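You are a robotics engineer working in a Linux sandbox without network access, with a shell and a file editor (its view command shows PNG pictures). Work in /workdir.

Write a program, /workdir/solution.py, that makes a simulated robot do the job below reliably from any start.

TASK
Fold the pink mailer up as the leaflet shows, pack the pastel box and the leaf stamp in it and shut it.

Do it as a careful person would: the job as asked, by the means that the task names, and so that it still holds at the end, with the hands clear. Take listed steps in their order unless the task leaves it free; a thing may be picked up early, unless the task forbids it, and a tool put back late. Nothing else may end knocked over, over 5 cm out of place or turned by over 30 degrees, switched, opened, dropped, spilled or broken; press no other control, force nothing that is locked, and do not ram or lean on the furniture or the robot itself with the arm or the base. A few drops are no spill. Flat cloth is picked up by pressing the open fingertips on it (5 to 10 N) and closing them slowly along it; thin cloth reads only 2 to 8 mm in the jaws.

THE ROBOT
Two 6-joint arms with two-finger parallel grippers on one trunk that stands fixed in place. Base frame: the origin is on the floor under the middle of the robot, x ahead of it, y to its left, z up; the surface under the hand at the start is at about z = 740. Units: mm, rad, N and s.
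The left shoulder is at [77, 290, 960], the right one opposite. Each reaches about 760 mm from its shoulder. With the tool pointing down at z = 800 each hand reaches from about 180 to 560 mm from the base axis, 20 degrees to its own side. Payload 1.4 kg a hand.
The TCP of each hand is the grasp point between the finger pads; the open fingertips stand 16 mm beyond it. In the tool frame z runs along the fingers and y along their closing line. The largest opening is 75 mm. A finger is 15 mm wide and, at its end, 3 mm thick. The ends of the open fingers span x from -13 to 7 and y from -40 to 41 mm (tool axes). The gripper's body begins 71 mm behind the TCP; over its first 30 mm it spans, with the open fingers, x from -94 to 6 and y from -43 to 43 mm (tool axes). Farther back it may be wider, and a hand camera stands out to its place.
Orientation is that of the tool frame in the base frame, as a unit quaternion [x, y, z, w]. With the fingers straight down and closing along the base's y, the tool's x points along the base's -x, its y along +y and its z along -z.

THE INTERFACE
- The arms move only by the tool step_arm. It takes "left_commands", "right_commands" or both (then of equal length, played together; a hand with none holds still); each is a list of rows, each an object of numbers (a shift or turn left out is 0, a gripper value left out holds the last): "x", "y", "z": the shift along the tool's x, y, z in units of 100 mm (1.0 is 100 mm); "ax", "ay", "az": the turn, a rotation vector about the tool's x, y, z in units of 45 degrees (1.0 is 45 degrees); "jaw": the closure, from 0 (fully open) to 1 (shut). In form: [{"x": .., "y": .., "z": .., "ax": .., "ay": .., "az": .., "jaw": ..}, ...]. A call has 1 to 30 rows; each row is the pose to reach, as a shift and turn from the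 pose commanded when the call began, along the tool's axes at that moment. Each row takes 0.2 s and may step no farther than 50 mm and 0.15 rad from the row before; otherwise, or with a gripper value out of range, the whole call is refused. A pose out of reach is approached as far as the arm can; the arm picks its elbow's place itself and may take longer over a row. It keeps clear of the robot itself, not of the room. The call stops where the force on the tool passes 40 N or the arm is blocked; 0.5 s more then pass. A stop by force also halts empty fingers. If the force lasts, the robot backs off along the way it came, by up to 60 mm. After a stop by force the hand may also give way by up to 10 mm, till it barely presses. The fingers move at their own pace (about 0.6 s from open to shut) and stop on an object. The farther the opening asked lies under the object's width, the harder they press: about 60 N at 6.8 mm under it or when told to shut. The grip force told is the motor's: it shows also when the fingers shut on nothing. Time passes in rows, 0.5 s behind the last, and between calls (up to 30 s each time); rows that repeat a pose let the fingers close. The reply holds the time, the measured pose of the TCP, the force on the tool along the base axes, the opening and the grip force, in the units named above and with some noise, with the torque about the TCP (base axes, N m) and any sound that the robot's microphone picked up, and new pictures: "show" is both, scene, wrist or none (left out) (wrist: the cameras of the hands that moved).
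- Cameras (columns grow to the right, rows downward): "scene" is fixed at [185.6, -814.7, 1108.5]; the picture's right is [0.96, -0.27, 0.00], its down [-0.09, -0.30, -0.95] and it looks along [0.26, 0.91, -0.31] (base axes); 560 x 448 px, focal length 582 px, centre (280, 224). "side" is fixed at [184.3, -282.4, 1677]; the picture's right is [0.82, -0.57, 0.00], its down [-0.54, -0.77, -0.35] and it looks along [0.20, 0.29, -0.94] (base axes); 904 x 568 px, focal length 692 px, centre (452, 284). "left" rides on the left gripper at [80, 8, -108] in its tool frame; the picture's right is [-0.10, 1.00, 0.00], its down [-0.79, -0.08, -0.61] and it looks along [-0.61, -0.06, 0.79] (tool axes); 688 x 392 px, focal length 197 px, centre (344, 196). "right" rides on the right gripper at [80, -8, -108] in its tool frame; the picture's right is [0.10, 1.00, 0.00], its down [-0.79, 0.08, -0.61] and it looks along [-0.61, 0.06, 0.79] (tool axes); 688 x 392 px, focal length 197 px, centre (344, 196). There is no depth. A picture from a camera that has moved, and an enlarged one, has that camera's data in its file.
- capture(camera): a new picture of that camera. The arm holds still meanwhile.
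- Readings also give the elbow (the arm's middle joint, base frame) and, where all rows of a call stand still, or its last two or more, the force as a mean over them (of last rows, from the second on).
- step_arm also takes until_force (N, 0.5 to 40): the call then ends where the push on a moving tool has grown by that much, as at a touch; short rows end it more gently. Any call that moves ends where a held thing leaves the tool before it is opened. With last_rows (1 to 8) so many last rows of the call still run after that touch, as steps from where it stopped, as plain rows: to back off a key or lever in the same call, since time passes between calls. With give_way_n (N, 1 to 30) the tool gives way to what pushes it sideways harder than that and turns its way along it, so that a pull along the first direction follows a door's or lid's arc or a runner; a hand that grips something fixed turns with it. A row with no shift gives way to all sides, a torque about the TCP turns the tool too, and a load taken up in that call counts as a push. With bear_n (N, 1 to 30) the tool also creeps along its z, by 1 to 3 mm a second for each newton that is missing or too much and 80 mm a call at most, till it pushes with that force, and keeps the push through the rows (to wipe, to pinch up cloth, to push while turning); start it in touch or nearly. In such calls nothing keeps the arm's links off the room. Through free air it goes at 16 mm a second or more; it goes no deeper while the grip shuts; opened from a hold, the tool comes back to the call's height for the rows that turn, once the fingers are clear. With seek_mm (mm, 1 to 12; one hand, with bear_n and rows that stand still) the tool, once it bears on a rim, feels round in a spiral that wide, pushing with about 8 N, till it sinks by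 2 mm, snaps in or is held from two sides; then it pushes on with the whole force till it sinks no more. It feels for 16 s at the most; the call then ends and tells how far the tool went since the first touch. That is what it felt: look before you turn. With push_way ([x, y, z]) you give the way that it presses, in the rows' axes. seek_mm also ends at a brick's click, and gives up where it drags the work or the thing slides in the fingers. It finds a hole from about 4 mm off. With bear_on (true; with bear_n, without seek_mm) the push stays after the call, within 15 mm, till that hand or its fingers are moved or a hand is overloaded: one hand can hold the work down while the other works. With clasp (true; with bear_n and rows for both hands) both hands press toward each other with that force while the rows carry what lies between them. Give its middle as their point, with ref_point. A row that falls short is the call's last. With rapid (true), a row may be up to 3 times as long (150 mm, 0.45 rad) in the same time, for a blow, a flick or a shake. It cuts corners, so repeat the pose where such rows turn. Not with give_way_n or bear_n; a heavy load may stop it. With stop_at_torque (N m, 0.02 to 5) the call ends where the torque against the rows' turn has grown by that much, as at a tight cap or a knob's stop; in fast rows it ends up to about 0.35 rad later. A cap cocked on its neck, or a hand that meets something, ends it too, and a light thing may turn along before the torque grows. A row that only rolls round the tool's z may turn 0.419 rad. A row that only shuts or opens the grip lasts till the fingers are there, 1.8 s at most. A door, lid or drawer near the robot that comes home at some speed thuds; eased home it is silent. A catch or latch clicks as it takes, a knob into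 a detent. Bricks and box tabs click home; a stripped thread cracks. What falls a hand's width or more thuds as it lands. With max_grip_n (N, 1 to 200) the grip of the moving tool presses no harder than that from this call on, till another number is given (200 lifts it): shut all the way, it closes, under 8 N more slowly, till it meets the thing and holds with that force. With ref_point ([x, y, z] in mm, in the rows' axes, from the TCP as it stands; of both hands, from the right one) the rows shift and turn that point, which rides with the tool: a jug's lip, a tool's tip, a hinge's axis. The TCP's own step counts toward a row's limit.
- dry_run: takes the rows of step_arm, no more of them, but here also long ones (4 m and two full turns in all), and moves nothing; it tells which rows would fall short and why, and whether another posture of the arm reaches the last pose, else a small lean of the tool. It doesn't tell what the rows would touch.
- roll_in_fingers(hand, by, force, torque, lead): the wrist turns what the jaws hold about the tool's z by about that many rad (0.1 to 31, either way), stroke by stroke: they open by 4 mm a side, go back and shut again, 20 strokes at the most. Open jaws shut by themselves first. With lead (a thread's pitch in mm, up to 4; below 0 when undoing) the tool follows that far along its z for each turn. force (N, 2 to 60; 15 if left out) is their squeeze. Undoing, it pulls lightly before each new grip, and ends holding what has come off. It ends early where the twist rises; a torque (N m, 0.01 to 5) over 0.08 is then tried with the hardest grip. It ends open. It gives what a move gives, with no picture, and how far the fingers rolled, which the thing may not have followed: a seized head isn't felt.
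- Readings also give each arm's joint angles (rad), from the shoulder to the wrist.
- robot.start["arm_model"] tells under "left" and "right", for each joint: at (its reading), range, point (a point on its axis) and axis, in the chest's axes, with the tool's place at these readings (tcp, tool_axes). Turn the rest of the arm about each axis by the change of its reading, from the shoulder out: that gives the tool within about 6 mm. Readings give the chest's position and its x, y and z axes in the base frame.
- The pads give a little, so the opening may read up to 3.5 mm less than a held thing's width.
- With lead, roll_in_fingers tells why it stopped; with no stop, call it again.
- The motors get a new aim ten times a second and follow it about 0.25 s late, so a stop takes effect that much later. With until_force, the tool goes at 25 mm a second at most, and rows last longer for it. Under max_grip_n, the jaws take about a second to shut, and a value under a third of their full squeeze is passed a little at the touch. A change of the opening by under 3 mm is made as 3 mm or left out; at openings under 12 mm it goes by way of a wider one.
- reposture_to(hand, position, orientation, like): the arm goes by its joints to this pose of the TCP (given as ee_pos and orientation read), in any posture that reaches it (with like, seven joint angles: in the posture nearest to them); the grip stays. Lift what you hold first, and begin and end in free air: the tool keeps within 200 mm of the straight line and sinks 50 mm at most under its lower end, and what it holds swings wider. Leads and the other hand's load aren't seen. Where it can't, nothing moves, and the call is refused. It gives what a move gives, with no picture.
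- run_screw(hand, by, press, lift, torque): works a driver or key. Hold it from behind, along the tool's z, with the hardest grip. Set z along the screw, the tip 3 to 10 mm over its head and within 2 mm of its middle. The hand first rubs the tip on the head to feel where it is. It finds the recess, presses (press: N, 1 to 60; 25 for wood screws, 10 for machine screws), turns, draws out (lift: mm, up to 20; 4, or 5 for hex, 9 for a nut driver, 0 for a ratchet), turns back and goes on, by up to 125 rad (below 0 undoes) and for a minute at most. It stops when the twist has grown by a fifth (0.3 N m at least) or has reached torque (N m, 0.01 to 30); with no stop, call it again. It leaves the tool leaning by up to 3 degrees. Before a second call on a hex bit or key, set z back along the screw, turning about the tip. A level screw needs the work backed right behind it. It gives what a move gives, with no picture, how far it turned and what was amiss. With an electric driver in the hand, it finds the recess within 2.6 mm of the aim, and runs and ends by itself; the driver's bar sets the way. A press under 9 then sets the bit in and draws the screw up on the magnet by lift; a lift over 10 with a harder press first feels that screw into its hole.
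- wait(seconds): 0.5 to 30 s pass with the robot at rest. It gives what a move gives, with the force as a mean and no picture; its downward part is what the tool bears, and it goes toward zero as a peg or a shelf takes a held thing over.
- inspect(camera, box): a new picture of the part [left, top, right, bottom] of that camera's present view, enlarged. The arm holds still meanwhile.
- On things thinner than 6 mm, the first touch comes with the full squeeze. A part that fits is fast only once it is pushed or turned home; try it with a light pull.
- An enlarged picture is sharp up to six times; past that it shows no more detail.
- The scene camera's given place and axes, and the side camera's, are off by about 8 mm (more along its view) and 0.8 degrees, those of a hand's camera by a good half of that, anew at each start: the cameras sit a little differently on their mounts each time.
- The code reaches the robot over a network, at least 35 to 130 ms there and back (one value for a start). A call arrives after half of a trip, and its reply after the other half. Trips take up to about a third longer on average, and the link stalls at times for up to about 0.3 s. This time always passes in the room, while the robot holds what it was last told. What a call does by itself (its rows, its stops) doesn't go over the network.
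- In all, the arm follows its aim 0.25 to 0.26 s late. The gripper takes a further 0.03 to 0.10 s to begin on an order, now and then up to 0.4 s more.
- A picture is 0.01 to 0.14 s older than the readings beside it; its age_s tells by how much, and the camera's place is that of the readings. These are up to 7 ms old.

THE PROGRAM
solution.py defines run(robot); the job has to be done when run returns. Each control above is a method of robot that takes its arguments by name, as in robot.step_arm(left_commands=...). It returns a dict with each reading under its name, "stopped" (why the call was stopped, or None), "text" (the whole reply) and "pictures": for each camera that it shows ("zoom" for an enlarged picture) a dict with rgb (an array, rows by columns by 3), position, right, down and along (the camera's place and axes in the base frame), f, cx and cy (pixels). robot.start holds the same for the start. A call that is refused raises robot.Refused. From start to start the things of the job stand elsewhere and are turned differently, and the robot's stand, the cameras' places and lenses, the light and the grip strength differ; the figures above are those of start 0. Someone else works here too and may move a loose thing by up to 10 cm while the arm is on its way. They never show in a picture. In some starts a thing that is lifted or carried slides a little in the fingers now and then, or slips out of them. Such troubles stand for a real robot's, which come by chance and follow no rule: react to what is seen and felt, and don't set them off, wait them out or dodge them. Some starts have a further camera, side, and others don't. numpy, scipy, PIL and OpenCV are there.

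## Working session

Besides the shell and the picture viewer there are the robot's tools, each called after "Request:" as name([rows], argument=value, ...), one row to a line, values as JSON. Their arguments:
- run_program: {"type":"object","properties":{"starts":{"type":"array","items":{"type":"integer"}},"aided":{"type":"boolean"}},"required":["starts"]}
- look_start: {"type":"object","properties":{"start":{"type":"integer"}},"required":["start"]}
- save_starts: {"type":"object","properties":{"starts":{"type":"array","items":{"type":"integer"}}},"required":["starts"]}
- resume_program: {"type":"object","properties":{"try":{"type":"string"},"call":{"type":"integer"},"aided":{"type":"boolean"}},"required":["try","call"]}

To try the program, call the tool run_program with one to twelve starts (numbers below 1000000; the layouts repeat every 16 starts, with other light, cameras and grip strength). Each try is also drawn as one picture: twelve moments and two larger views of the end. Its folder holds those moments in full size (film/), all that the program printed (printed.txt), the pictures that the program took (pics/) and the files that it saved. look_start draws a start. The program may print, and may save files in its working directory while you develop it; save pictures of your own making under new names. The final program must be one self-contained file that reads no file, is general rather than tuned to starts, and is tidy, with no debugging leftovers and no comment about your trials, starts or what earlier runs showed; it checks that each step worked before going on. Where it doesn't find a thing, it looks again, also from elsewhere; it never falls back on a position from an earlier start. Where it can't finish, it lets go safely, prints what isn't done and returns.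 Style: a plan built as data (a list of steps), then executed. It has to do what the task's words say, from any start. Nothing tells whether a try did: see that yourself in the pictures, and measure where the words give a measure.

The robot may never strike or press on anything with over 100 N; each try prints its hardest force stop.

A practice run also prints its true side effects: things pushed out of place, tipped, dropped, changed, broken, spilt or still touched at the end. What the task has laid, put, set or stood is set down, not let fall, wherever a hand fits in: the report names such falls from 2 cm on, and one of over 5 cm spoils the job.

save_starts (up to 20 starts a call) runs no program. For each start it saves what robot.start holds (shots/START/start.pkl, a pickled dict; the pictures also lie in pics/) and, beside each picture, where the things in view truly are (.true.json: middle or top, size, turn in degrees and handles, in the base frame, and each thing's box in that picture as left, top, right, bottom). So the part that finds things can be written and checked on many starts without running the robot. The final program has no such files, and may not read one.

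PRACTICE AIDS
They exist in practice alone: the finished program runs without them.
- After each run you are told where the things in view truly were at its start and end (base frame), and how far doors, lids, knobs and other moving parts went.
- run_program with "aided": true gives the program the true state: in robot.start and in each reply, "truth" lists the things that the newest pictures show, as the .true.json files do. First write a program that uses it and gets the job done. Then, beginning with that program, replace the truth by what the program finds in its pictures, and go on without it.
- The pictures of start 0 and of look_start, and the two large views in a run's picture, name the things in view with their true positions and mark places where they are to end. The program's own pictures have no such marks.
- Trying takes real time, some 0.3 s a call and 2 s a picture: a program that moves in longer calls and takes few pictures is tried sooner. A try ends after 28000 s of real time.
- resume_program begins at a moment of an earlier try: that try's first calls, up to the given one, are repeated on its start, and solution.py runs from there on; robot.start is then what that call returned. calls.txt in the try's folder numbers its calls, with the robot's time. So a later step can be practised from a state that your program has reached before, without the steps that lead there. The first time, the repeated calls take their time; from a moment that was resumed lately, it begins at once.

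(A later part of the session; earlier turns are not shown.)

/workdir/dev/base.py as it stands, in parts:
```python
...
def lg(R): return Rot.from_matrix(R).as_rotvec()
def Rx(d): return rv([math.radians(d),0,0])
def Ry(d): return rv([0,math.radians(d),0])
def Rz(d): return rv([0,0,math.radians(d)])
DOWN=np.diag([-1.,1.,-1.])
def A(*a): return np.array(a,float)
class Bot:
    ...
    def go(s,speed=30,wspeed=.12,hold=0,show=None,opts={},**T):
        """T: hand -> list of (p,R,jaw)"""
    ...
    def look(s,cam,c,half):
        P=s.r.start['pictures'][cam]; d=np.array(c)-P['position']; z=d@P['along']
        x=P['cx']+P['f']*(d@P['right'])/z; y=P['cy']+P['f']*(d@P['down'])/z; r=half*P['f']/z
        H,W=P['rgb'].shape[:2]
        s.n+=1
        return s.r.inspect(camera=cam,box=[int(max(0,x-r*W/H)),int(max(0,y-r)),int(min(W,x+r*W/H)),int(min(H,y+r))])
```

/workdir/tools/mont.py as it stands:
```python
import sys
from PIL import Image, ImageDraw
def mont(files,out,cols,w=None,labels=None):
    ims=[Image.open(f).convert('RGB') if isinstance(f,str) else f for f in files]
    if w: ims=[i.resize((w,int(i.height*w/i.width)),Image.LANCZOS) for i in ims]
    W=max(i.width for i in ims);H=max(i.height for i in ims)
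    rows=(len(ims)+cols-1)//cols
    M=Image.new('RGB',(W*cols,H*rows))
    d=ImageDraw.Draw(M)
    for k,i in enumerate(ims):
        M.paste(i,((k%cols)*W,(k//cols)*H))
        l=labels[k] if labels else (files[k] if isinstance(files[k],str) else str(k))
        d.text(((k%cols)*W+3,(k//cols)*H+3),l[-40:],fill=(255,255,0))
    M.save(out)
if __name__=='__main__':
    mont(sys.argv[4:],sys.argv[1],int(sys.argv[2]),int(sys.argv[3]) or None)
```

```bash
cd /workdir; head -48 runs/003_start5/printed.txt; ls runs/003_start5/pics/*.png; python3 tools/mont.py v/a.png 4 0 runs/003_start5/pics/*zoom.png
```

```text
[ 405.8 -892.9 1279.4] [ 0.2  0.9 -0.4]
-11.011064852561532
0 0 t=3.2 r p=[ 398.5 -202.6  929.9] err=[-1.5 -2.6 -0.1] rot=[ 0.3 -0.6  0.3] F=[-4.2 -1.8 -1.5] w=75.0 g=0.1 q=[0.23, 0.47, 0.0, 1.45, 1.22, 1.57, 0.42]
1 0 t=5.2 r p=[ 398.5 -202.   930.1] err=[-1.5 -2.   0.1] rot=[ 0.3 -0.5 -0. ] F=[-3.9 -2.2 -2.5] w=0.0 g=35.7 q=[0.23, 0.47, 0.0, 1.44, 1.22, 1.57, 0.42]
0 60 t=8.3 r p=[ 399.3 -199.5  927.4] err=[-0.7  0.5 -2.6] rot=[-0.   0.6 -0.7] F=[3.4 1.5 0.5] w=75.0 g=0.0 q=[0.35, 0.49, 0.0, 1.43, 1.24, 1.57, -0.5]
1 60 t=10.1 r p=[ 399.4 -199.7  927.5] err=[-0.6  0.3 -2.5] rot=[ 0.1  0.7 -0.4] F=[ 1.2  0.9 -0.1] w=0.0 g=40.0 q=[0.35, 0.49, 0.0, 1.43, 1.24, 1.57, -0.5]
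1 90 t=12.3 r p=[ 400.3 -201.4  926. ] err=[ 0.3 -1.4 -4. ] rot=[-0.2  0.9 -0.9] F=[2.2 0.9 0.7] w=0.0 g=39.2 q=[0.38, 0.43, 0.0, 1.51, 1.21, 1.57, -0.98]
0 90 t=14.3 r p=[ 399.7 -200.4  925.4] err=[-0.3 -0.4 -4.6] rot=[-0.2  0.6 -0.4] F=[ 0.3 -0.1 -0.5] w=75.0 g=0.0 q=[0.39, 0.43, 0.0, 1.52, 1.2, 1.57, -0.98]
0 -90 t=21.0 r p=[ 398.8 -200.4  926.7] err=[-1.2 -0.4 -3.3] rot=[-0.1  0.7  0.5] F=[ 3.6 -0.3  1.2] w=75.0 g=0.1 q=[0.17, 0.27, 0.0, 1.73, 1.15, 1.57, 1.92]
1 -90 t=22.8 r p=[ 399.  -200.5  926.8] err=[-1.  -0.5 -3.2] rot=[-0.1  0.7  0.1] F=[ 0.9  0.5 -0.7] w=0.0 g=35.4 q=[0.17, 0.27, 0.0, 1.73, 1.15, 1.57, 1.93]
t: 22.8
left_ee_pos: [248.5, 484.6, 952.7]
left_orientation: [-0.003, 1.0, 0.009, -0.007]
left_ft_force: [0.8, 0.6, 0.0]
left_mean force: [0.02, -0.07, -0.13]
left_torque: [-0.02, -0.02, 0.01]
left_gripper_width: 75.0
left_gripper_force: 0.0
left_joint angles: [-0.658, 0.101, 0.0, 1.829, 1.211, 1.593, -0.654]
left_elbow: [96.8, 329.1, 1222.9]
right_ee_pos: [399.0, -200.5, 926.8]
right_orientation: [0.771, 0.637, -0.005, -0.003]
right_ft_force: [0.9, 0.5, -0.7]
right_mean force: [0.98, 0.05, -0.59]
right_torque: [-0.03, 0.0, -0.03]
right_gripper_width: 0.0
right_gripper_force: 35.4
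right_joint angles: [0.168, 0.271, 0.0, 1.73, 1.154, 1.571, 1.929]
right_elbow: [149.1, -284.9, 1214.1]
right joints allow a turn about the tool's z of: [0.0, -4.189]
chest position: [0.0, 0.1, 959.9]
chest axes: [[1.0, 0.0, 0.0], [0.0, 1.0, 0.0], [0.0, 0.0, 1.0]]
m t=30.6 r p=[ 396.7 -103.   804.1] err=[-3.3 -3.   4.1] rot=[-0.   0.6  0.1] F=[-6.6 -4.5  0.4] w=0.0 g=39.1 q=[0.48, 0.76, 0.0, 1.48, 0.9, 1.57, 0.48]
m t=31.9 r p=[ 298.3 -100.5  797.6] err=[-1.7 -0.5 -2.4] rot=[-0.2  0.9  0.2] F=[ 5.6  2.9 -2.1] w=0.0 g=38.7 q=[0.61, 0.51, 0.0, 1.95, 0.7, 1.57, 0.61]
m t=34.2 r p=[493.8 -99.5 794.7] err=[-6.2  0.5 -5.3] rot=[-0.5  1.6 -0.3] F=[11.   5.  -1.2] w=0.0 g=39.1 q=[0.4, 1.28, 0.0, 0.55, 1.35, 1.57, 0.4]
m t=35.8 r p=[392.6  -6.3 786.8] err=[ -7.4  -6.3 -13.2] rot=[-1.3  2.2  0.2] F=[-4.  -4.6 -1.7] w=0.0 g=39.5 q=[0.66, 1.03, 0.0, 1.07, 1.09, 1.56, 0.66]
m t=37.0 r p=[397.1  63.8 794.4] err=[ -2.9 -36.2  -5.6] rot=[-0.3  0.9  0.1] F=[ 0.4  0.2 -0.2] w=0.0 g=39.5 q=[0.76, 1.4, 0.0, 0.31, 1.46, 1.56, 0.76]
m t=38.9 r p=[ 394.  -132.7  794.7] err=[ -6.  -32.7  -5.3] rot=[-0.5  1.3 -0.3] F=[ 3.3  2.6 -1.3] w=0.0 g=39.6 q=[0.42, 0.74, 0.0, 1.58, 0.85, 1.57, 0.42]
m t=39.7 r p=[ 395.9 -132.2  795.5] err=[ -7.1 -32.2  -4.5] rot=[-0.3  1.  -0.3] F=[-2.1  0.1 -1. ] w=0.0 g=39.5 q=[0.41, 0.74, 0.0, 1.57, 0.85, 1.57, 0.42]
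m t=40.4 r p=[ 401.9 -131.9  798.1] err=[ -4.1 -31.9  -1.9] rot=[ 0.1  0.2 -0.3] F=[-4.1 -1.   0.7] w=0.0 g=39.0 q=[0.41, 0.74, 0.0, 1.55, 0.85, 1.57, 0.42]
m t=41.2 r p=[ 406.5 -130.8  800.9] err=[ -2.5 -30.8   0.9] rot=[ 0.3 -0.3 -0.3] F=[-6.7 -2.4  0.7] w=0.0 g=39.1 q=[0.41, 0.74, 0.0, 1.53, 0.86, 1.57, 0.41]
m t=42.0 r p=[ 406.6 -130.5  801.1] err=[  0.6 -30.5   1.1] rot=[ 0.3 -0.5 -0.3] F=[2.3 1.6 0. ] w=0.0 g=39.0 q=[0.41, 0.74, 0.0, 1.54, 0.86, 1.57, 0.41]
m t=42.7 r p=[ 402.7 -131.6  799.1] err=[ -0.3 -31.6  -0.9] rot=[ 0.1  0.1 -0.2] F=[2.3 2.2 0.7] w=0.0 g=39.3 q=[0.41, 0.74, 0.0, 1.55, 0.86, 1.57, 0.41]
m t=43.5 r p=[ 397.6 -133.2  796.5] err=[ -2.4 -33.2  -3.5] rot=[-0.2  0.8 -0.2] F=[ 3.2  1.1 -0.5] w=0.0 g=39.4 q=[0.41, 0.74, 0.0, 1.57, 0.85, 1.57, 0.41]
m t=44.2 r p=[ 397.1 -132.2  796.5] err=[ -2.9 -35.2  -3.5] rot=[-0.2  0.8  0. ] F=[ 1.6 -0.7 -0.9] w=0.0 g=39.6 q=[0.41, 0.74, 0.0, 1.56, 0.85, 1.57, 0.41]
m t=45.0 r p=[ 396.4 -130.8  796.5] err=[ -3.6 -36.8  -3.5] rot=[-0.2  0.9  0. ] F=[-2.2 -1.7  0.3] w=0.0 g=39.8 q=[0.42, 0.74, 0.0, 1.56, 0.85, 1.57, 0.42]
m t=45.8 r p=[ 397.1 -131.7  796.6] err=[ -2.9 -34.7  -3.4] rot=[-0.2  0.8 -0.1] F=[ 1.4  0.  -0.2] w=0.0 g=39.3 q=[0.42, 0.74, 0.0, 1.56, 0.85, 1.57, 0.42]
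m t=46.5 r p=[ 397.1 -132.2  796.7] err=[ -2.9 -32.2  -3.3] rot=[-0.2  0.8 -0.1] F=[2.6 1.4 0.4] w=0.0 g=39.4 q=[0.41, 0.74, 0.0, 1.57, 0.85, 1.57, 0.42]
runs/003_start5/pics/000_left.png
runs/003_start5/pics/000_right.png
runs/003_start5/pics/000_scene.png
runs/003_start5/pics/000_side.png
runs/003_start5/pics/002_zoom.png
runs/003_start5/pics/005_zoom.png
runs/003_start5/pics/007_zoom.png
runs/003_start5/pics/009_zoom.png
runs/003_start5/pics/012_zoom.png
runs/003_start5/pics/014_zoom.png
runs/003_start5/pics/017_zoom.png
runs/003_start5/pics/019_zoom.png
runs/003_start5/pics/020_right.png
runs/003_start5/pics/022_right.png
```

View /workdir/v/a.png

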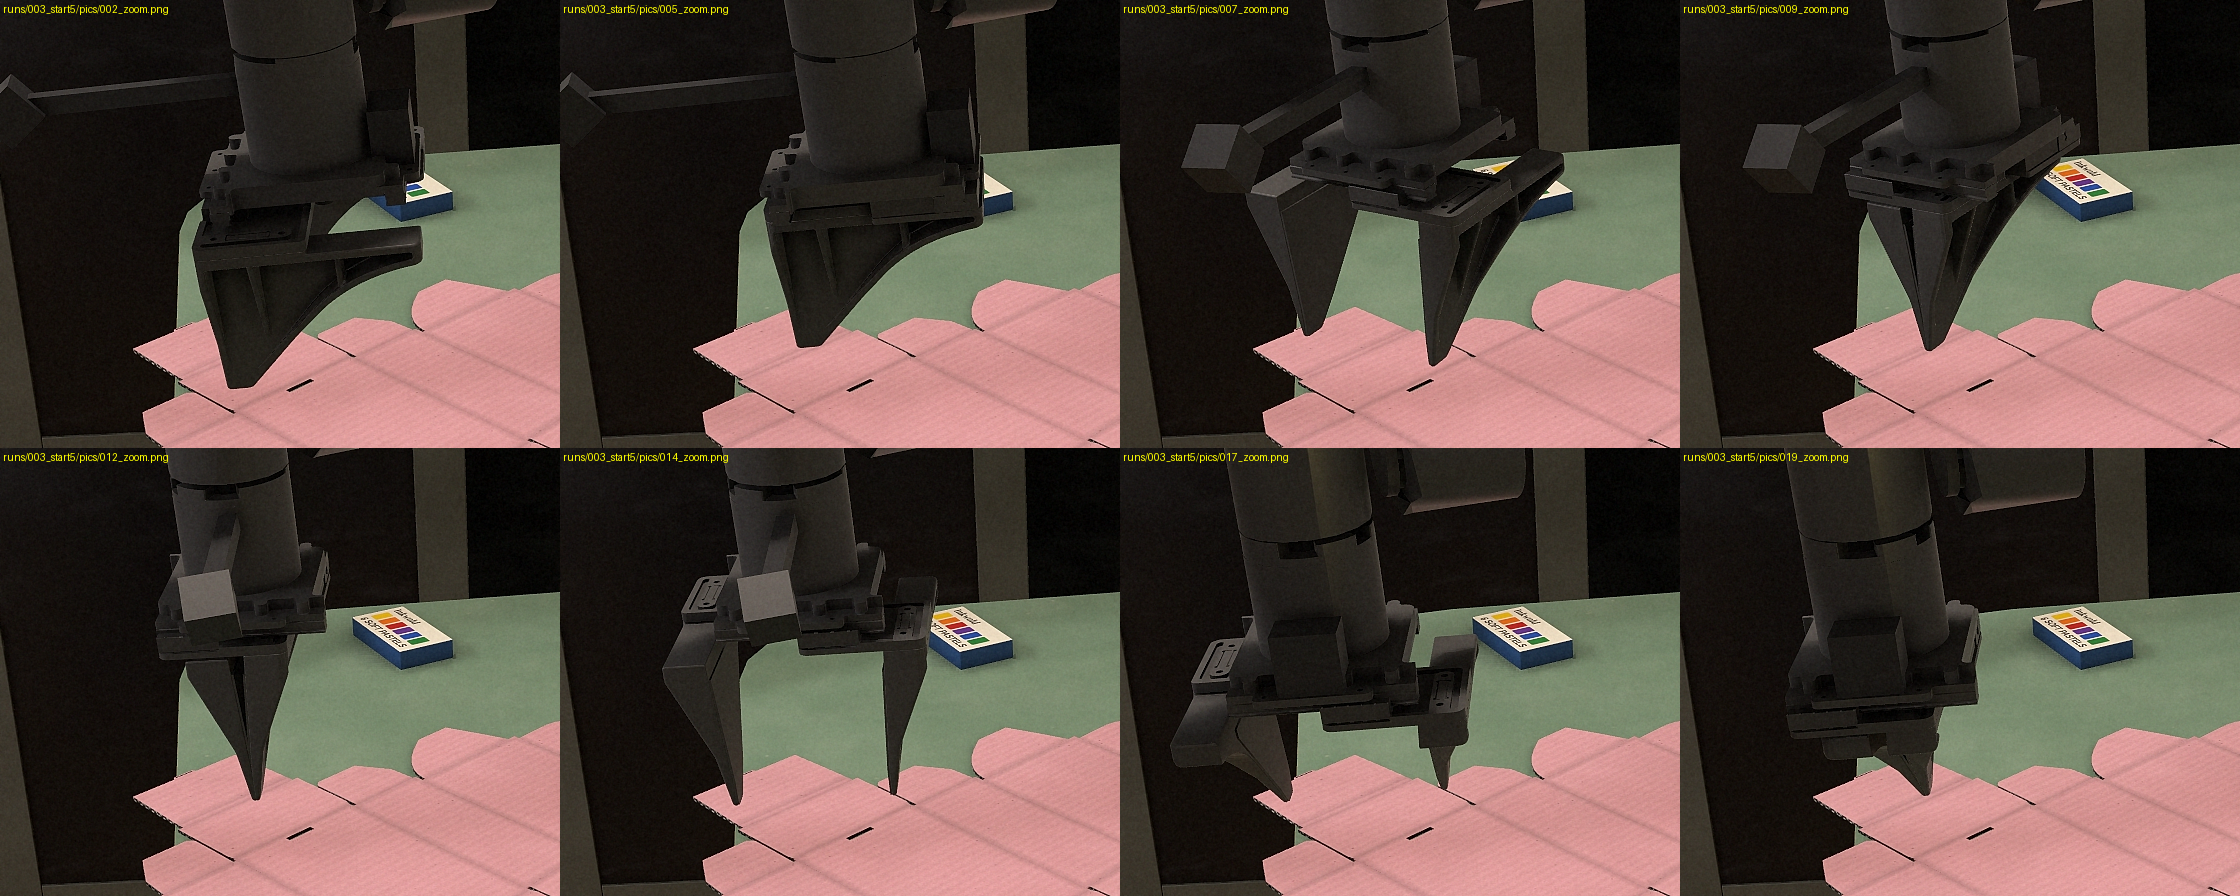

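```bash
cd /workdir; cat > dev/kin.py <<'E'
SIDE={'left':1,'right':-1}
TOOL=A(44,0,166.8); L45=73.5
QLO=A(-2.58,-1.53,0.05,-1.535,0.04,-2.055); QHI=A(3.0,2.05,3.05,1.535,3.1,2.055)
def ry(a): c,s=math.cos(a),math.sin(a); return np.array([[c,0,s],[0,1,0],[-s,0,c]])
def rx(a): c,s=math.cos(a),math.sin(a); return np.array([[1,0,0],[0,c,-s],[0,s,c]])
def rz(a): c,s=math.cos(a),math.sin(a); return np.array([[c,-s,0],[s,c,0],[0,0,1]])
def fk(h,q):
    s=SIDE[h]; Z=rz(-s*q[0]); P=ry(q[1]+q[2]+q[3]); W=rx(-s*(q[4]-math.pi/2))@rz(-s*q[5])
    p=A(20,0,0)+ry(q[1])@A(0,0,264)+ry(q[1]+q[2])@A(-60,0,245)+P@(A(0,0,L45)+W@TOOL)
    return A(60,300*s,960)+Z@p,Z@P@W
def ik(h,p,R):
    s=SIDE[h]; w=np.array(p)-R@TOOL-A(60,300*s,960); psi=math.atan2(w[1],w[0])
    M=rz(-psi)@R
    a5=-math.asin(max(-1,min(1,M[1,2]))); pitch=math.atan2(M[0,2],M[2,2])%(2*math.pi); a6=math.atan2(M[1,0],M[1,1])
    r=math.hypot(w[0],w[1])-20-L45*math.sin(pitch); z=w[2]-L45*math.cos(pitch)
    L3=math.hypot(60,245); d=math.hypot(r,z); c=(d*d-264**2-L3**2)/(2*264*L3)
    if abs(c)>1: return None
    e=math.acos(c); q2=math.atan2(r,z)-math.atan2(L3*math.sin(e),264+L3*c); q3=e+math.atan2(60,245)
    return A(-s*psi,q2,q3,pitch-q2-q3,math.pi/2-s*a5,-s*a6)
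def margin(h,p,R):
    q=ik(h,p,R)
    return -1 if q is None else min((q-QLO).min(),(QHI-q).min(),q[2]-0.45)
def q6(r,h): q=r[h+'_joint angles']; return A(q[0],q[1],*q[3:])
E
cat dev/base.py dev/kin.py > /tmp/k.py; cat >> /tmp/k.py <<'E'
import pickle
np.set_printoptions(precision=2)
for s in range(8):
    st=pickle.load(open(f'shots/{s}/start.pkl','rb'))
    for h in SIDE:
        q=q6(st,h);p,R=fk(h,q);Rm=Rot.from_quat(st[h+'_orientation']).as_matrix()
        c=st['pictures'][h];Rc=np.array([c['right'],c['down'],c['along']]).T
        print(h[0],p-st[h+'_ee_pos'],np.degrees(lg(R@Rm.T)),np.abs(ik(h,p,R)-q).max().round(4),Rm.T@(c['position']-np.array(st[h+'_ee_pos'])),np.degrees(lg(Rm.T@Rc)),c['f'],c['rgb'].shape)
E
python3 /tmp/k.py
cat > dev/e2.py <<'E'
import pickle
def run(robot):
    b=Bot(robot)
    m=[t for t in robot.start['truth'] if t['name']=='pink mailer'][0]; c=A(*m['centre'])
    rng=np.random.default_rng(1); D=[]
    park={h:(A(250,SIDE[h]*400,950),DOWN,1) for h in SIDE}
    b.go(speed=45,**park)
    for h,s in SIDE.items():
        n=0
        while n<14:
            p=c+A(rng.uniform(-30,110),s*rng.uniform(-30,130),rng.uniform(70,170))
            R=Rx(-s*rng.uniform(-10,40))@Ry(-rng.uniform(-10,30))@Rz(-s*rng.uniform(-30,100))@DOWN
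            if margin(h,p,R)<.1 or p[0]<280: continue
            n+=1
            r=b.go(speed=45,hold=2,show='wrist',**{h:(p,R,1)})
            if r['stopped']: return
            D.append((h,b.cmd[h],{k:v for k,v in r.items()}))
        b.go(speed=45,**{h:park[h]})
    r=robot.capture(camera='side'); r2=b.look('side',c+A(60,0,0),240); r3=b.look('scene',c+A(60,0,0),220)
    pickle.dump((robot.start,D,r,r2,r3),open('cal.pkl','wb'))
E
cat dev/base.py dev/kin.py dev/e2.py > solution.py
```

```text
l [ 0.18 -0.15 -0.11] [-0.   -0.04 -0.06] 0.0 [  79.63    7.37 -108.12] [-28.43 -31.45  91.79] 197.4 (392, 688, 3)
r [ 0.04 -0.06  0.7 ] [0.04 0.01 0.  ] 0.0 [  79.55   -8.23 -108.37] [-30.51 -27.67  81.13] 197.4 (392, 688, 3)
l [ 0.27  0.31 -0.12] [0.03 0.06 0.  ] 0.0 [  79.78    8.51 -108.29] [-28.45 -31.21  91.84] 197.4 (392, 688, 3)
r [0.19 0.17 0.23] [-0.   -0.07 -0.05] 0.0 [  79.67   -7.49 -108.24] [-30.62 -27.71  81.16] 197.4 (392, 688, 3)
l [ 0.    0.24 -0.02] [-0.05  0.08 -0.06] 0.0 [  79.51    8.58 -108.36] [-28.47 -31.42  91.85] 197.4 (392, 688, 3)
r [0.39 0.12 0.21] [ 0.04  0.02 -0.11] 0.0 [  79.68   -7.42 -108.54] [-30.57 -27.8   81.17] 197.4 (392, 688, 3)
l [ 0.21  0.07 -0.24] [ 0.05 -0.    0.01] 0.0 [  79.77    8.51 -107.94] [-28.38 -31.33  91.85] 197.4 (392, 688, 3)
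r [-0.01 -0.04  0.29] [0.   0.01 0.  ] 0.0 [  79.95   -7.69 -108.3 ] [-30.49 -27.64  81.11] 197.4 (392, 688, 3)
l [ 0.33  0.45 -0.13] [ 0.04 -0.04  0.17] 0.0 [  79.46    8.02 -108.01] [-28.59 -31.44  91.68] 197.4 (392, 688, 3)
r [0.04 0.11 0.27] [0.05 0.01 0.  ] 0.0 [  79.75   -7.64 -108.44] [-30.63 -27.73  81.14] 197.4 (392, 688, 3)
l [0.4  0.01 0.42] [-0.   -0.05 -0.11] 0.0 [  79.48    8.43 -108.37] [-28.36 -31.37  91.84] 197.4 (392, 688, 3)
r [-0.39  0.32 -0.26] [ 0.05  0.02 -0.  ] 0.0 [  79.98   -7.62 -108.11] [-30.58 -27.72  81.08] 197.4 (392, 688, 3)
l [-0.13  0.39 -0.52] [ 0.11  0.17 -0.06] 0.0 [  79.68    7.48 -108.28] [-28.3  -31.41  91.86] 197.4 (392, 688, 3)
r [-0.03 -0.22  0.01] [-0.   -0.02  0.  ] 0.0 [  80.11   -8.42 -108.29] [-30.54 -27.83  81.08] 197.4 (392, 688, 3)
l [-0.23 -0.01  0.02] [ 0.02  0.07 -0.05] 0.0 [  80.27    7.71 -108.46] [-28.45 -31.41  91.83] 197.4 (392, 688, 3)
r [-0.42  0.    0.24] [ 0.05  0.09 -0.06] 0.0 [  79.96   -7.95 -108.22] [-30.61 -27.77  81.13] 197.4 (392, 688, 3)
```

Request:
run_program(starts=[3,8,9], aided=true)

```text
start 3: the program ran to its end; ended at 72 s after 34 calls; force stops 0; side effects: none; picture: runs/004_start3/film.png
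truly, at the start (base frame, mm): pink mailer middle [375.0, -65.0, 741.0], turned -95.0 degrees; pastel box middle [371.0, 290.0, 749.0], turned -29.0 degrees; pink mailer inside top [379.0, -66.0, 743.0], turned -95.0 degrees; leaf stamp middle [412.0, -328.0, 749.0], turned -77.0 degrees; pink mailer right wall top middle [363.0, -218.0, 741.0], turned to -0.0 degrees (shut 90.0, open 0.0); pink mailer right outer wall middle [365.0, -184.0, 741.0], turned to -0.0 degrees (shut 90.0, open 0.0); pink mailer right inner wall middle [360.0, -251.0, 741.0], turned to -0.0 degrees (shut 90.0, open 0.0); pink mailer right front ear middle [286.0, -166.0, 741.0], turned to -0.0 degrees (shut 90.0, open 0.0); pink mailer left front ear middle [303.0, 48.0, 741.0], turned to -0.0 degrees (shut 90.0, open 0.0); pink mailer left inner wall middle [389.0, 120.0, 741.0], turned to -0.0 degrees (shut 90.0, open 0.0); pink mailer left wall top middle [387.0, 87.0, 741.0], turned to -0.0 degrees (shut 90.0, open 0.0); pink mailer left outer wall middle [384.0, 53.0, 741.0], turned to -0.0 degrees (shut 90.0, open 0.0); pink mailer right back ear middle [447.0, -179.0, 741.0], turned to 0.0 degrees (shut 90.0, open 0.0); pink mailer front wall middle [293.0, -59.0, 741.0], turned to 0.0 degrees (shut 90.0, open 0.0); pink mailer left back ear middle [463.0, 35.0, 741.0], turned to 0.0 degrees (shut 90.0, open 0.0); pink mailer back wall middle [457.0, -72.0, 741.0], turned to -0.0 degrees (shut 90.0, open 0.0)
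truly, at the end (base frame, mm): pink mailer middle [375.0, -65.0, 741.0], turned -95.0 degrees; pastel box middle [371.0, 290.0, 749.0], turned -29.0 degrees; pink mailer inside top [379.0, -66.0, 743.0], turned -95.0 degrees; leaf stamp middle [412.0, -328.0, 749.0], turned -77.0 degrees; pink mailer right inner wall middle [360.0, -251.0, 741.0], turned to -0.0 degrees (shut 90.0, open 0.0); pink mailer right wall top middle [363.0, -218.0, 741.0], turned to -0.0 degrees (shut 90.0, open 0.0); pink mailer right front ear middle [286.0, -166.0, 741.0], turned to -0.0 degrees (shut 90.0, open 0.0); pink mailer right outer wall middle [365.0, -184.0, 741.0], turned to -0.0 degrees (shut 90.0, open 0.0); yellow t-shirt middle [472.0, -573.0, 762.0], its own corners (two of the hem, then the upper outer ends) [[421.0, -580.0, 745.0], [440.0, -571.0, 742.0], [510.0, -630.0, 741.0], [388.0, -495.0, 741.0]], the middle of its top edge [520.0, -529.0, 742.0], 22% lying open; pink mailer right back ear middle [447.0, -179.0, 741.0], turned to 0.0 degrees (shut 90.0, open 0.0); pink mailer left inner wall middle [389.0, 120.0, 741.0], turned to -0.0 degrees (shut 90.0, open 0.0); pink mailer left wall top middle [387.0, 87.0, 741.0], turned to -0.0 degrees (shut 90.0, open 0.0); pink mailer front wall middle [293.0, -59.0, 741.0], turned to 0.0 degrees (shut 90.0, open 0.0); pink mailer left front ear middle [303.0, 48.0, 741.0], turned to -0.0 degrees (shut 90.0, open 0.0); pink mailer right lid wing middle [529.0, -177.0, 741.0], turned to 0.0 degrees (shut 90.0, open 0.0); pink mailer left outer wall middle [384.0, 53.0, 741.0], turned to -0.0 degrees (shut 90.0, open 0.0)
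truly, parts that move: pink mailer right wall top turns from 90 (shut) to 0 (open) degrees: -0 at the start, -0 to -0 on the way, -0 at the end; pink mailer right outer wall turns from 90 (shut) to 0 (open) degrees: -0 at the start, -0 to -0 on the way, -0 at the end; pink mailer right inner wall turns from 90 (shut) to 0 (open) degrees: -0 at the start, -0 to -0 on the way, -0 at the end; pink mailer right front ear turns from 90 (shut) to 0 (open) degrees: -0 at the start, -0 to -0 on the way, -0 at the end; pink mailer left front ear turns from 90 (shut) to 0 (open) degrees: -0 at the start, -0 to -0 on the way, -0 at the end; pink mailer left inner wall turns from 90 (shut) to 0 (open) degrees: -0 at the start, -0 to -0 on the way, -0 at the end; pink mailer left wall top turns from 90 (shut) to 0 (open) degrees: -0 at the start, -0 to -0 on the way, -0 at the end; pink mailer left outer wall turns from 90 (shut) to 0 (open) degrees: -0 at the start, -0 to -0 on the way, -0 at the end

start 8: the program ran to its end; ended at 72 s after 34 calls; force stops 0; side effects: none; picture: runs/004_start8/film.png
truly, at the start (base frame, mm): pink mailer middle [404.0, -44.0, 741.0], turned -95.0 degrees; pastel box middle [470.0, 231.0, 749.0], turned 173.0 degrees; pink mailer inside top [408.0, -45.0, 743.0], turned -95.0 degrees; leaf stamp middle [451.0, -342.0, 749.0], turned 173.0 degrees; pink mailer right inner wall middle [389.0, -229.0, 741.0], turned to -0.0 degrees (shut 90.0, open 0.0); pink mailer right wall top middle [392.0, -197.0, 741.0], turned to -0.0 degrees (shut 90.0, open 0.0); pink mailer right front ear middle [315.0, -145.0, 741.0], turned to -0.0 degrees (shut 90.0, open 0.0); pink mailer right outer wall middle [395.0, -163.0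, 741.0], turned to -0.0 degrees (shut 90.0, open 0.0); pink mailer right back ear middle [476.0, -158.0, 741.0], turned to 0.0 degrees (shut 90.0, open 0.0); pink mailer front wall middle [323.0, -38.0, 741.0], turned to 0.0 degrees (shut 90.0, open 0.0); pink mailer back wall middle [486.0, -51.0, 741.0], turned to -0.0 degrees (shut 90.0, open 0.0); pink mailer right lid wing middle [558.0, -157.0, 741.0], turned to 0.0 degrees (shut 90.0, open 0.0); pink mailer lid middle [566.0, -58.0, 741.0], turned to -0.0 degrees (shut 90.0, open 0.0); pink mailer left inner wall middle [419.0, 141.0, 741.0], turned to -0.0 degrees (shut 90.0, open 0.0); pink mailer left front ear middle [333.0, 69.0, 741.0], turned to -0.0 degrees (shut 90.0, open 0.0); pink mailer left outer wall middle [414.0, 74.0, 741.0], turned to -0.0 degrees (shut 90.0, open 0.0)
truly, at the end (base frame, mm): pink mailer middle [404.0, -44.0, 741.0], turned -95.0 degrees; pastel box middle [470.0, 231.0, 749.0], turned 173.0 degrees; pink mailer inside top [408.0, -45.0, 743.0], turned -95.0 degrees; leaf stamp middle [451.0, -342.0, 749.0], turned 173.0 degrees; pink mailer right inner wall middle [389.0, -229.0, 741.0], turned to -0.0 degrees (shut 90.0, open 0.0); pink mailer right wall top middle [392.0, -197.0, 741.0], turned to -0.0 degrees (shut 90.0, open 0.0); pink mailer right front ear middle [315.0, -145.0, 741.0], turned to -0.0 degrees (shut 90.0, open 0.0); pink mailer right outer wall middle [395.0, -163.0, 741.0], turned to -0.0 degrees (shut 90.0, open 0.0); yellow t-shirt middle [472.0, -623.0, 762.0], its own corners (two of the hem, then the upper outer ends) [[421.0, -630.0, 745.0], [440.0, -621.0, 742.0], [510.0, -680.0, 741.0], [388.0, -545.0, 741.0]], the middle of its top edge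 [520.0, -579.0, 742.0], 22% lying open; pink mailer left inner wall middle [419.0, 141.0, 741.0], turned to -0.0 degrees (shut 90.0, open 0.0); pink mailer left wall top middle [417.0, 108.0, 741.0], turned to -0.0 degrees (shut 90.0, open 0.0); pink mailer right back ear middle [476.0, -158.0, 741.0], turned to 0.0 degrees (shut 90.0, open 0.0); pink mailer left front ear middle [333.0, 69.0, 741.0], turned to -0.0 degrees (shut 90.0, open 0.0); pink mailer left outer wall middle [414.0, 74.0, 741.0], turned to -0.0 degrees (shut 90.0, open 0.0); pink mailer front wall middle [323.0, -38.0, 741.0], turned to 0.0 degrees (shut 90.0, open 0.0)
truly, parts that move: pink mailer right inner wall turns from 90 (shut) to 0 (open) degrees: -0 at the start, -0 to -0 on the way, -0 at the end; pink mailer right wall top turns from 90 (shut) to 0 (open) degrees: -0 at the start, -0 to -0 on the way, -0 at the end; pink mailer right front ear turns from 90 (shut) to 0 (open) degrees: -0 at the start, -0 to -0 on the way, -0 at the end; pink mailer right outer wall turns from 90 (shut) to 0 (open) degrees: -0 at the start, -0 to -0 on the way, -0 at the end; pink mailer right back ear turns from 90 (shut) to 0 (open) degrees: 0 at the start, 0 to 0 on the way, 0 at the end; pink mailer front wall turns from 90 (shut) to 0 (open) degrees: 0 at the start, 0 to 0 on the way, 0 at the end; pink mailer back wall turns from 90 (shut) to 0 (open) degrees: -0 at the start, -0 to -0 on the way, -0 at the end; pink mailer right lid wing turns from 90 (shut) to 0 (open) degrees: 0 at the start, 0 to 0 on the way, 0 at the end

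start 9: the program ran to its end; ended at 76 s after 34 calls; force stops 0; side effects: none; picture: runs/004_start9/film.png
truly, at the start (base frame, mm): pink mailer middle [373.0, 29.0, 741.0], turned -110.0 degrees; pastel box middle [479.0, 321.0, 749.0], turned -139.0 degrees; pink mailer inside top [377.0, 28.0, 743.0], turned -110.0 degrees; leaf stamp middle [497.0, -303.0, 749.0], turned 50.0 degrees; pink mailer right wall top middle [320.0, -114.0, 741.0], turned to -0.0 degrees (shut 90.0, open 0.0); pink mailer right inner wall middle [308.0, -145.0, 741.0], turned to -0.0 degrees (shut 90.0, open 0.0); pink mailer right outer wall middle [332.0, -83.0, 741.0], turned to -0.0 degrees (shut 90.0, open 0.0); pink mailer right front ear middle [260.0, -44.0, 741.0], turned to -0.0 degrees (shut 90.0, open 0.0); pink mailer right back ear middle [411.0, -100.0, 741.0], turned to 0.0 degrees (shut 90.0, open 0.0); pink mailer front wall middle [297.0, 58.0, 741.0], turned to 0.0 degrees (shut 90.0, open 0.0); pink mailer right lid wing middle [491.0, -121.0, 741.0], turned to 0.0 degrees (shut 90.0, open 0.0); pink mailer back wall middle [450.0, 0.0, 741.0], turned to -0.0 degrees (shut 90.0, open 0.0); pink mailer lid middle [525.0, -28.0, 741.0], turned to -0.0 degrees (shut 90.0, open 0.0); pink mailer left front ear middle [335.0, 158.0, 741.0], turned to -0.0 degrees (shut 90.0, open 0.0); pink mailer left outer wall middle [415.0, 141.0, 741.0], turned to -0.0 degrees (shut 90.0, open 0.0); pink mailer left back ear middle [486.0, 102.0, 741.0], turned to 0.0 degrees (shut 90.0, open 0.0)
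truly, at the end (base frame, mm): pink mailer middle [373.0, 29.0, 741.0], turned -110.0 degrees; pastel box middle [479.0, 321.0, 749.0], turned -139.0 degrees; pink mailer inside top [377.0, 28.0, 743.0], turned -110.0 degrees; leaf stamp middle [497.0, -303.0, 749.0], turned 50.0 degrees; yellow t-shirt middle [472.0, -523.0, 762.0], its own corners (two of the hem, then the upper outer ends) [[421.0, -530.0, 745.0], [440.0, -521.0, 742.0], [510.0, -580.0, 741.0], [388.0, -445.0, 741.0]], the middle of its top edge [520.0, -479.0, 742.0], 22% lying open; pink mailer right inner wall middle [308.0, -145.0, 741.0], turned to -0.0 degrees (shut 90.0, open 0.0); pink mailer left front ear middle [335.0, 158.0, 741.0], turned to -0.0 degrees (shut 90.0, open 0.0); pink mailer left inner wall middle [438.0, 203.0, 741.0], turned to -0.0 degrees (shut 90.0, open 0.0); pink mailer right wall top middle [320.0, -114.0, 741.0], turned to -0.0 degrees (shut 90.0, open 0.0); pink mailer left wall top middle [426.0, 172.0, 741.0], turned to -0.0 degrees (shut 90.0, open 0.0); pink mailer left outer wall middle [415.0, 141.0, 741.0], turned to -0.0 degrees (shut 90.0, open 0.0); pink mailer right outer wall middle [332.0, -83.0, 741.0], turned to -0.0 degrees (shut 90.0, open 0.0); pink mailer right back ear middle [411.0, -100.0, 741.0], turned to 0.0 degrees (shut 90.0, open 0.0); pink mailer front wall middle [297.0, 58.0, 741.0], turned to 0.0 degrees (shut 90.0, open 0.0); pink mailer right front ear middle [260.0, -44.0, 741.0], turned to -0.0 degrees (shut 90.0, open 0.0); pink mailer right lid wing middle [491.0, -121.0, 741.0], turned to 0.0 degrees (shut 90.0, open 0.0)
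truly, parts that move: pink mailer right wall top turns from 90 (shut) to 0 (open) degrees: -0 at the start, -0 to -0 on the way, -0 at the end; pink mailer right inner wall turns from 90 (shut) to 0 (open) degrees: -0 at the start, -0 to -0 on the way, -0 at the end; pink mailer right outer wall turns from 90 (shut) to 0 (open) degrees: -0 at the start, -0 to -0 on the way, -0 at the end; pink mailer right front ear turns from 90 (shut) to 0 (open) degrees: -0 at the start, -0 to -0 on the way, -0 at the end; pink mailer right back ear turns from 90 (shut) to 0 (open) degrees: 0 at the start, 0 to 0 on the way, 0 at the end; pink mailer front wall turns from 90 (shut) to 0 (open) degrees: 0 at the start, 0 to 0 on the way, 0 at the end; pink mailer right lid wing turns from 90 (shut) to 0 (open) degrees: 0 at the start, 0 to 0 on the way, 0 at the end; pink mailer back wall turns from 90 (shut) to 0 (open) degrees: -0 at the start, -0 to -0 on the way, -0 at the end
```

```bash
cd /workdir
cat > dev/vis.py <<'E'
HALF=[(-101.7,0),(-103.2,5.5),(-107.2,9.5),(-112.5,11),(-112.5,85.6),(-110.7,85.6),(-109,108),(-95,133),(-58,133),(-54.8,130),(-54.8,92),(-53,92),(-53,150.3),(-49,150.3),(-46,215.7),(-9.5,215.7),(-8,218.5)]
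HALF+= [(8,218.5),(9.5,215.7),(46,215.7),(49,150.3),(53,150.3),(53,92),(54.8,92),(54.8,130),(58,133),(95,133),(109,108),(110.7,85.6),(112.7,85.6),(112.7,78),(115,78),(116.5,88),(122,100),(131,110),(143,120),(157.5,129.5),(188,129.5),(206,78),(212.7,78),(212.7,73),(245,73),(253.5,71.3),(260.7,66.5),(265.5,59.4),(267.2,51)]
OUTLINE=np.array(HALF+[(u,-v) for u,v in HALF[:0:-1]])
class Cam:
    def __init__(s,P):
        s.p=np.array(P['position'],float); R=np.array([P['right'],P['down'],P['along']],float).T
        U,_,V=np.linalg.svd(R); s.R=U@V; s.f=P['f']; s.c=A(P['cx']-.5,P['cy']-.5); s.rgb=P['rgb']
    def proj(s,X,p=None,R=None):
        Y=(X-(s.p if p is None else p))@(s.R if R is None else R)
        return s.c+s.f*Y[...,:2]/np.maximum(Y[...,2:],1)
def chroma(rgb):
    g=cv2.GaussianBlur(rgb.astype(np.float32),(0,0),.7)+4
    L=np.log(g); return L[...,0]-L[...,1],L[...,2]-L[...,1],g.max(-1)
E
cat > /tmp/a.py <<'E'
import pickle
from PIL import Image
ims=[]
for s in(3,8,9):
    st,D,r,r2,r3=pickle.load(open(f'runs/004_start{s}/cal.pkl','rb'))
    m=[t for t in st['truth'] if t['name']=='pink mailer'][0]
    X=np.c_[OUTLINE,np.full(len(OUTLINE),743)]@Rz(m['yaw']+90).T+A(*m['centre'][:2],0)
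    for h,cmd,r in D[::7]:
        c=Cam(r['pictures'][h]); im=c.rgb.copy()
        cv2.polylines(im,[np.int32(c.proj(X)*16)],True,(0,255,255),1,cv2.LINE_AA,4); ims.append(Image.fromarray(im))
import sys; sys.path.append('tools'); from mont import mont
mont(ims,'v/a.png',3)
E
cat dev/base.py dev/kin.py dev/vis.py /tmp/a.py > /tmp/k.py; python3 /tmp/k.py
```

```text
(no output)
```

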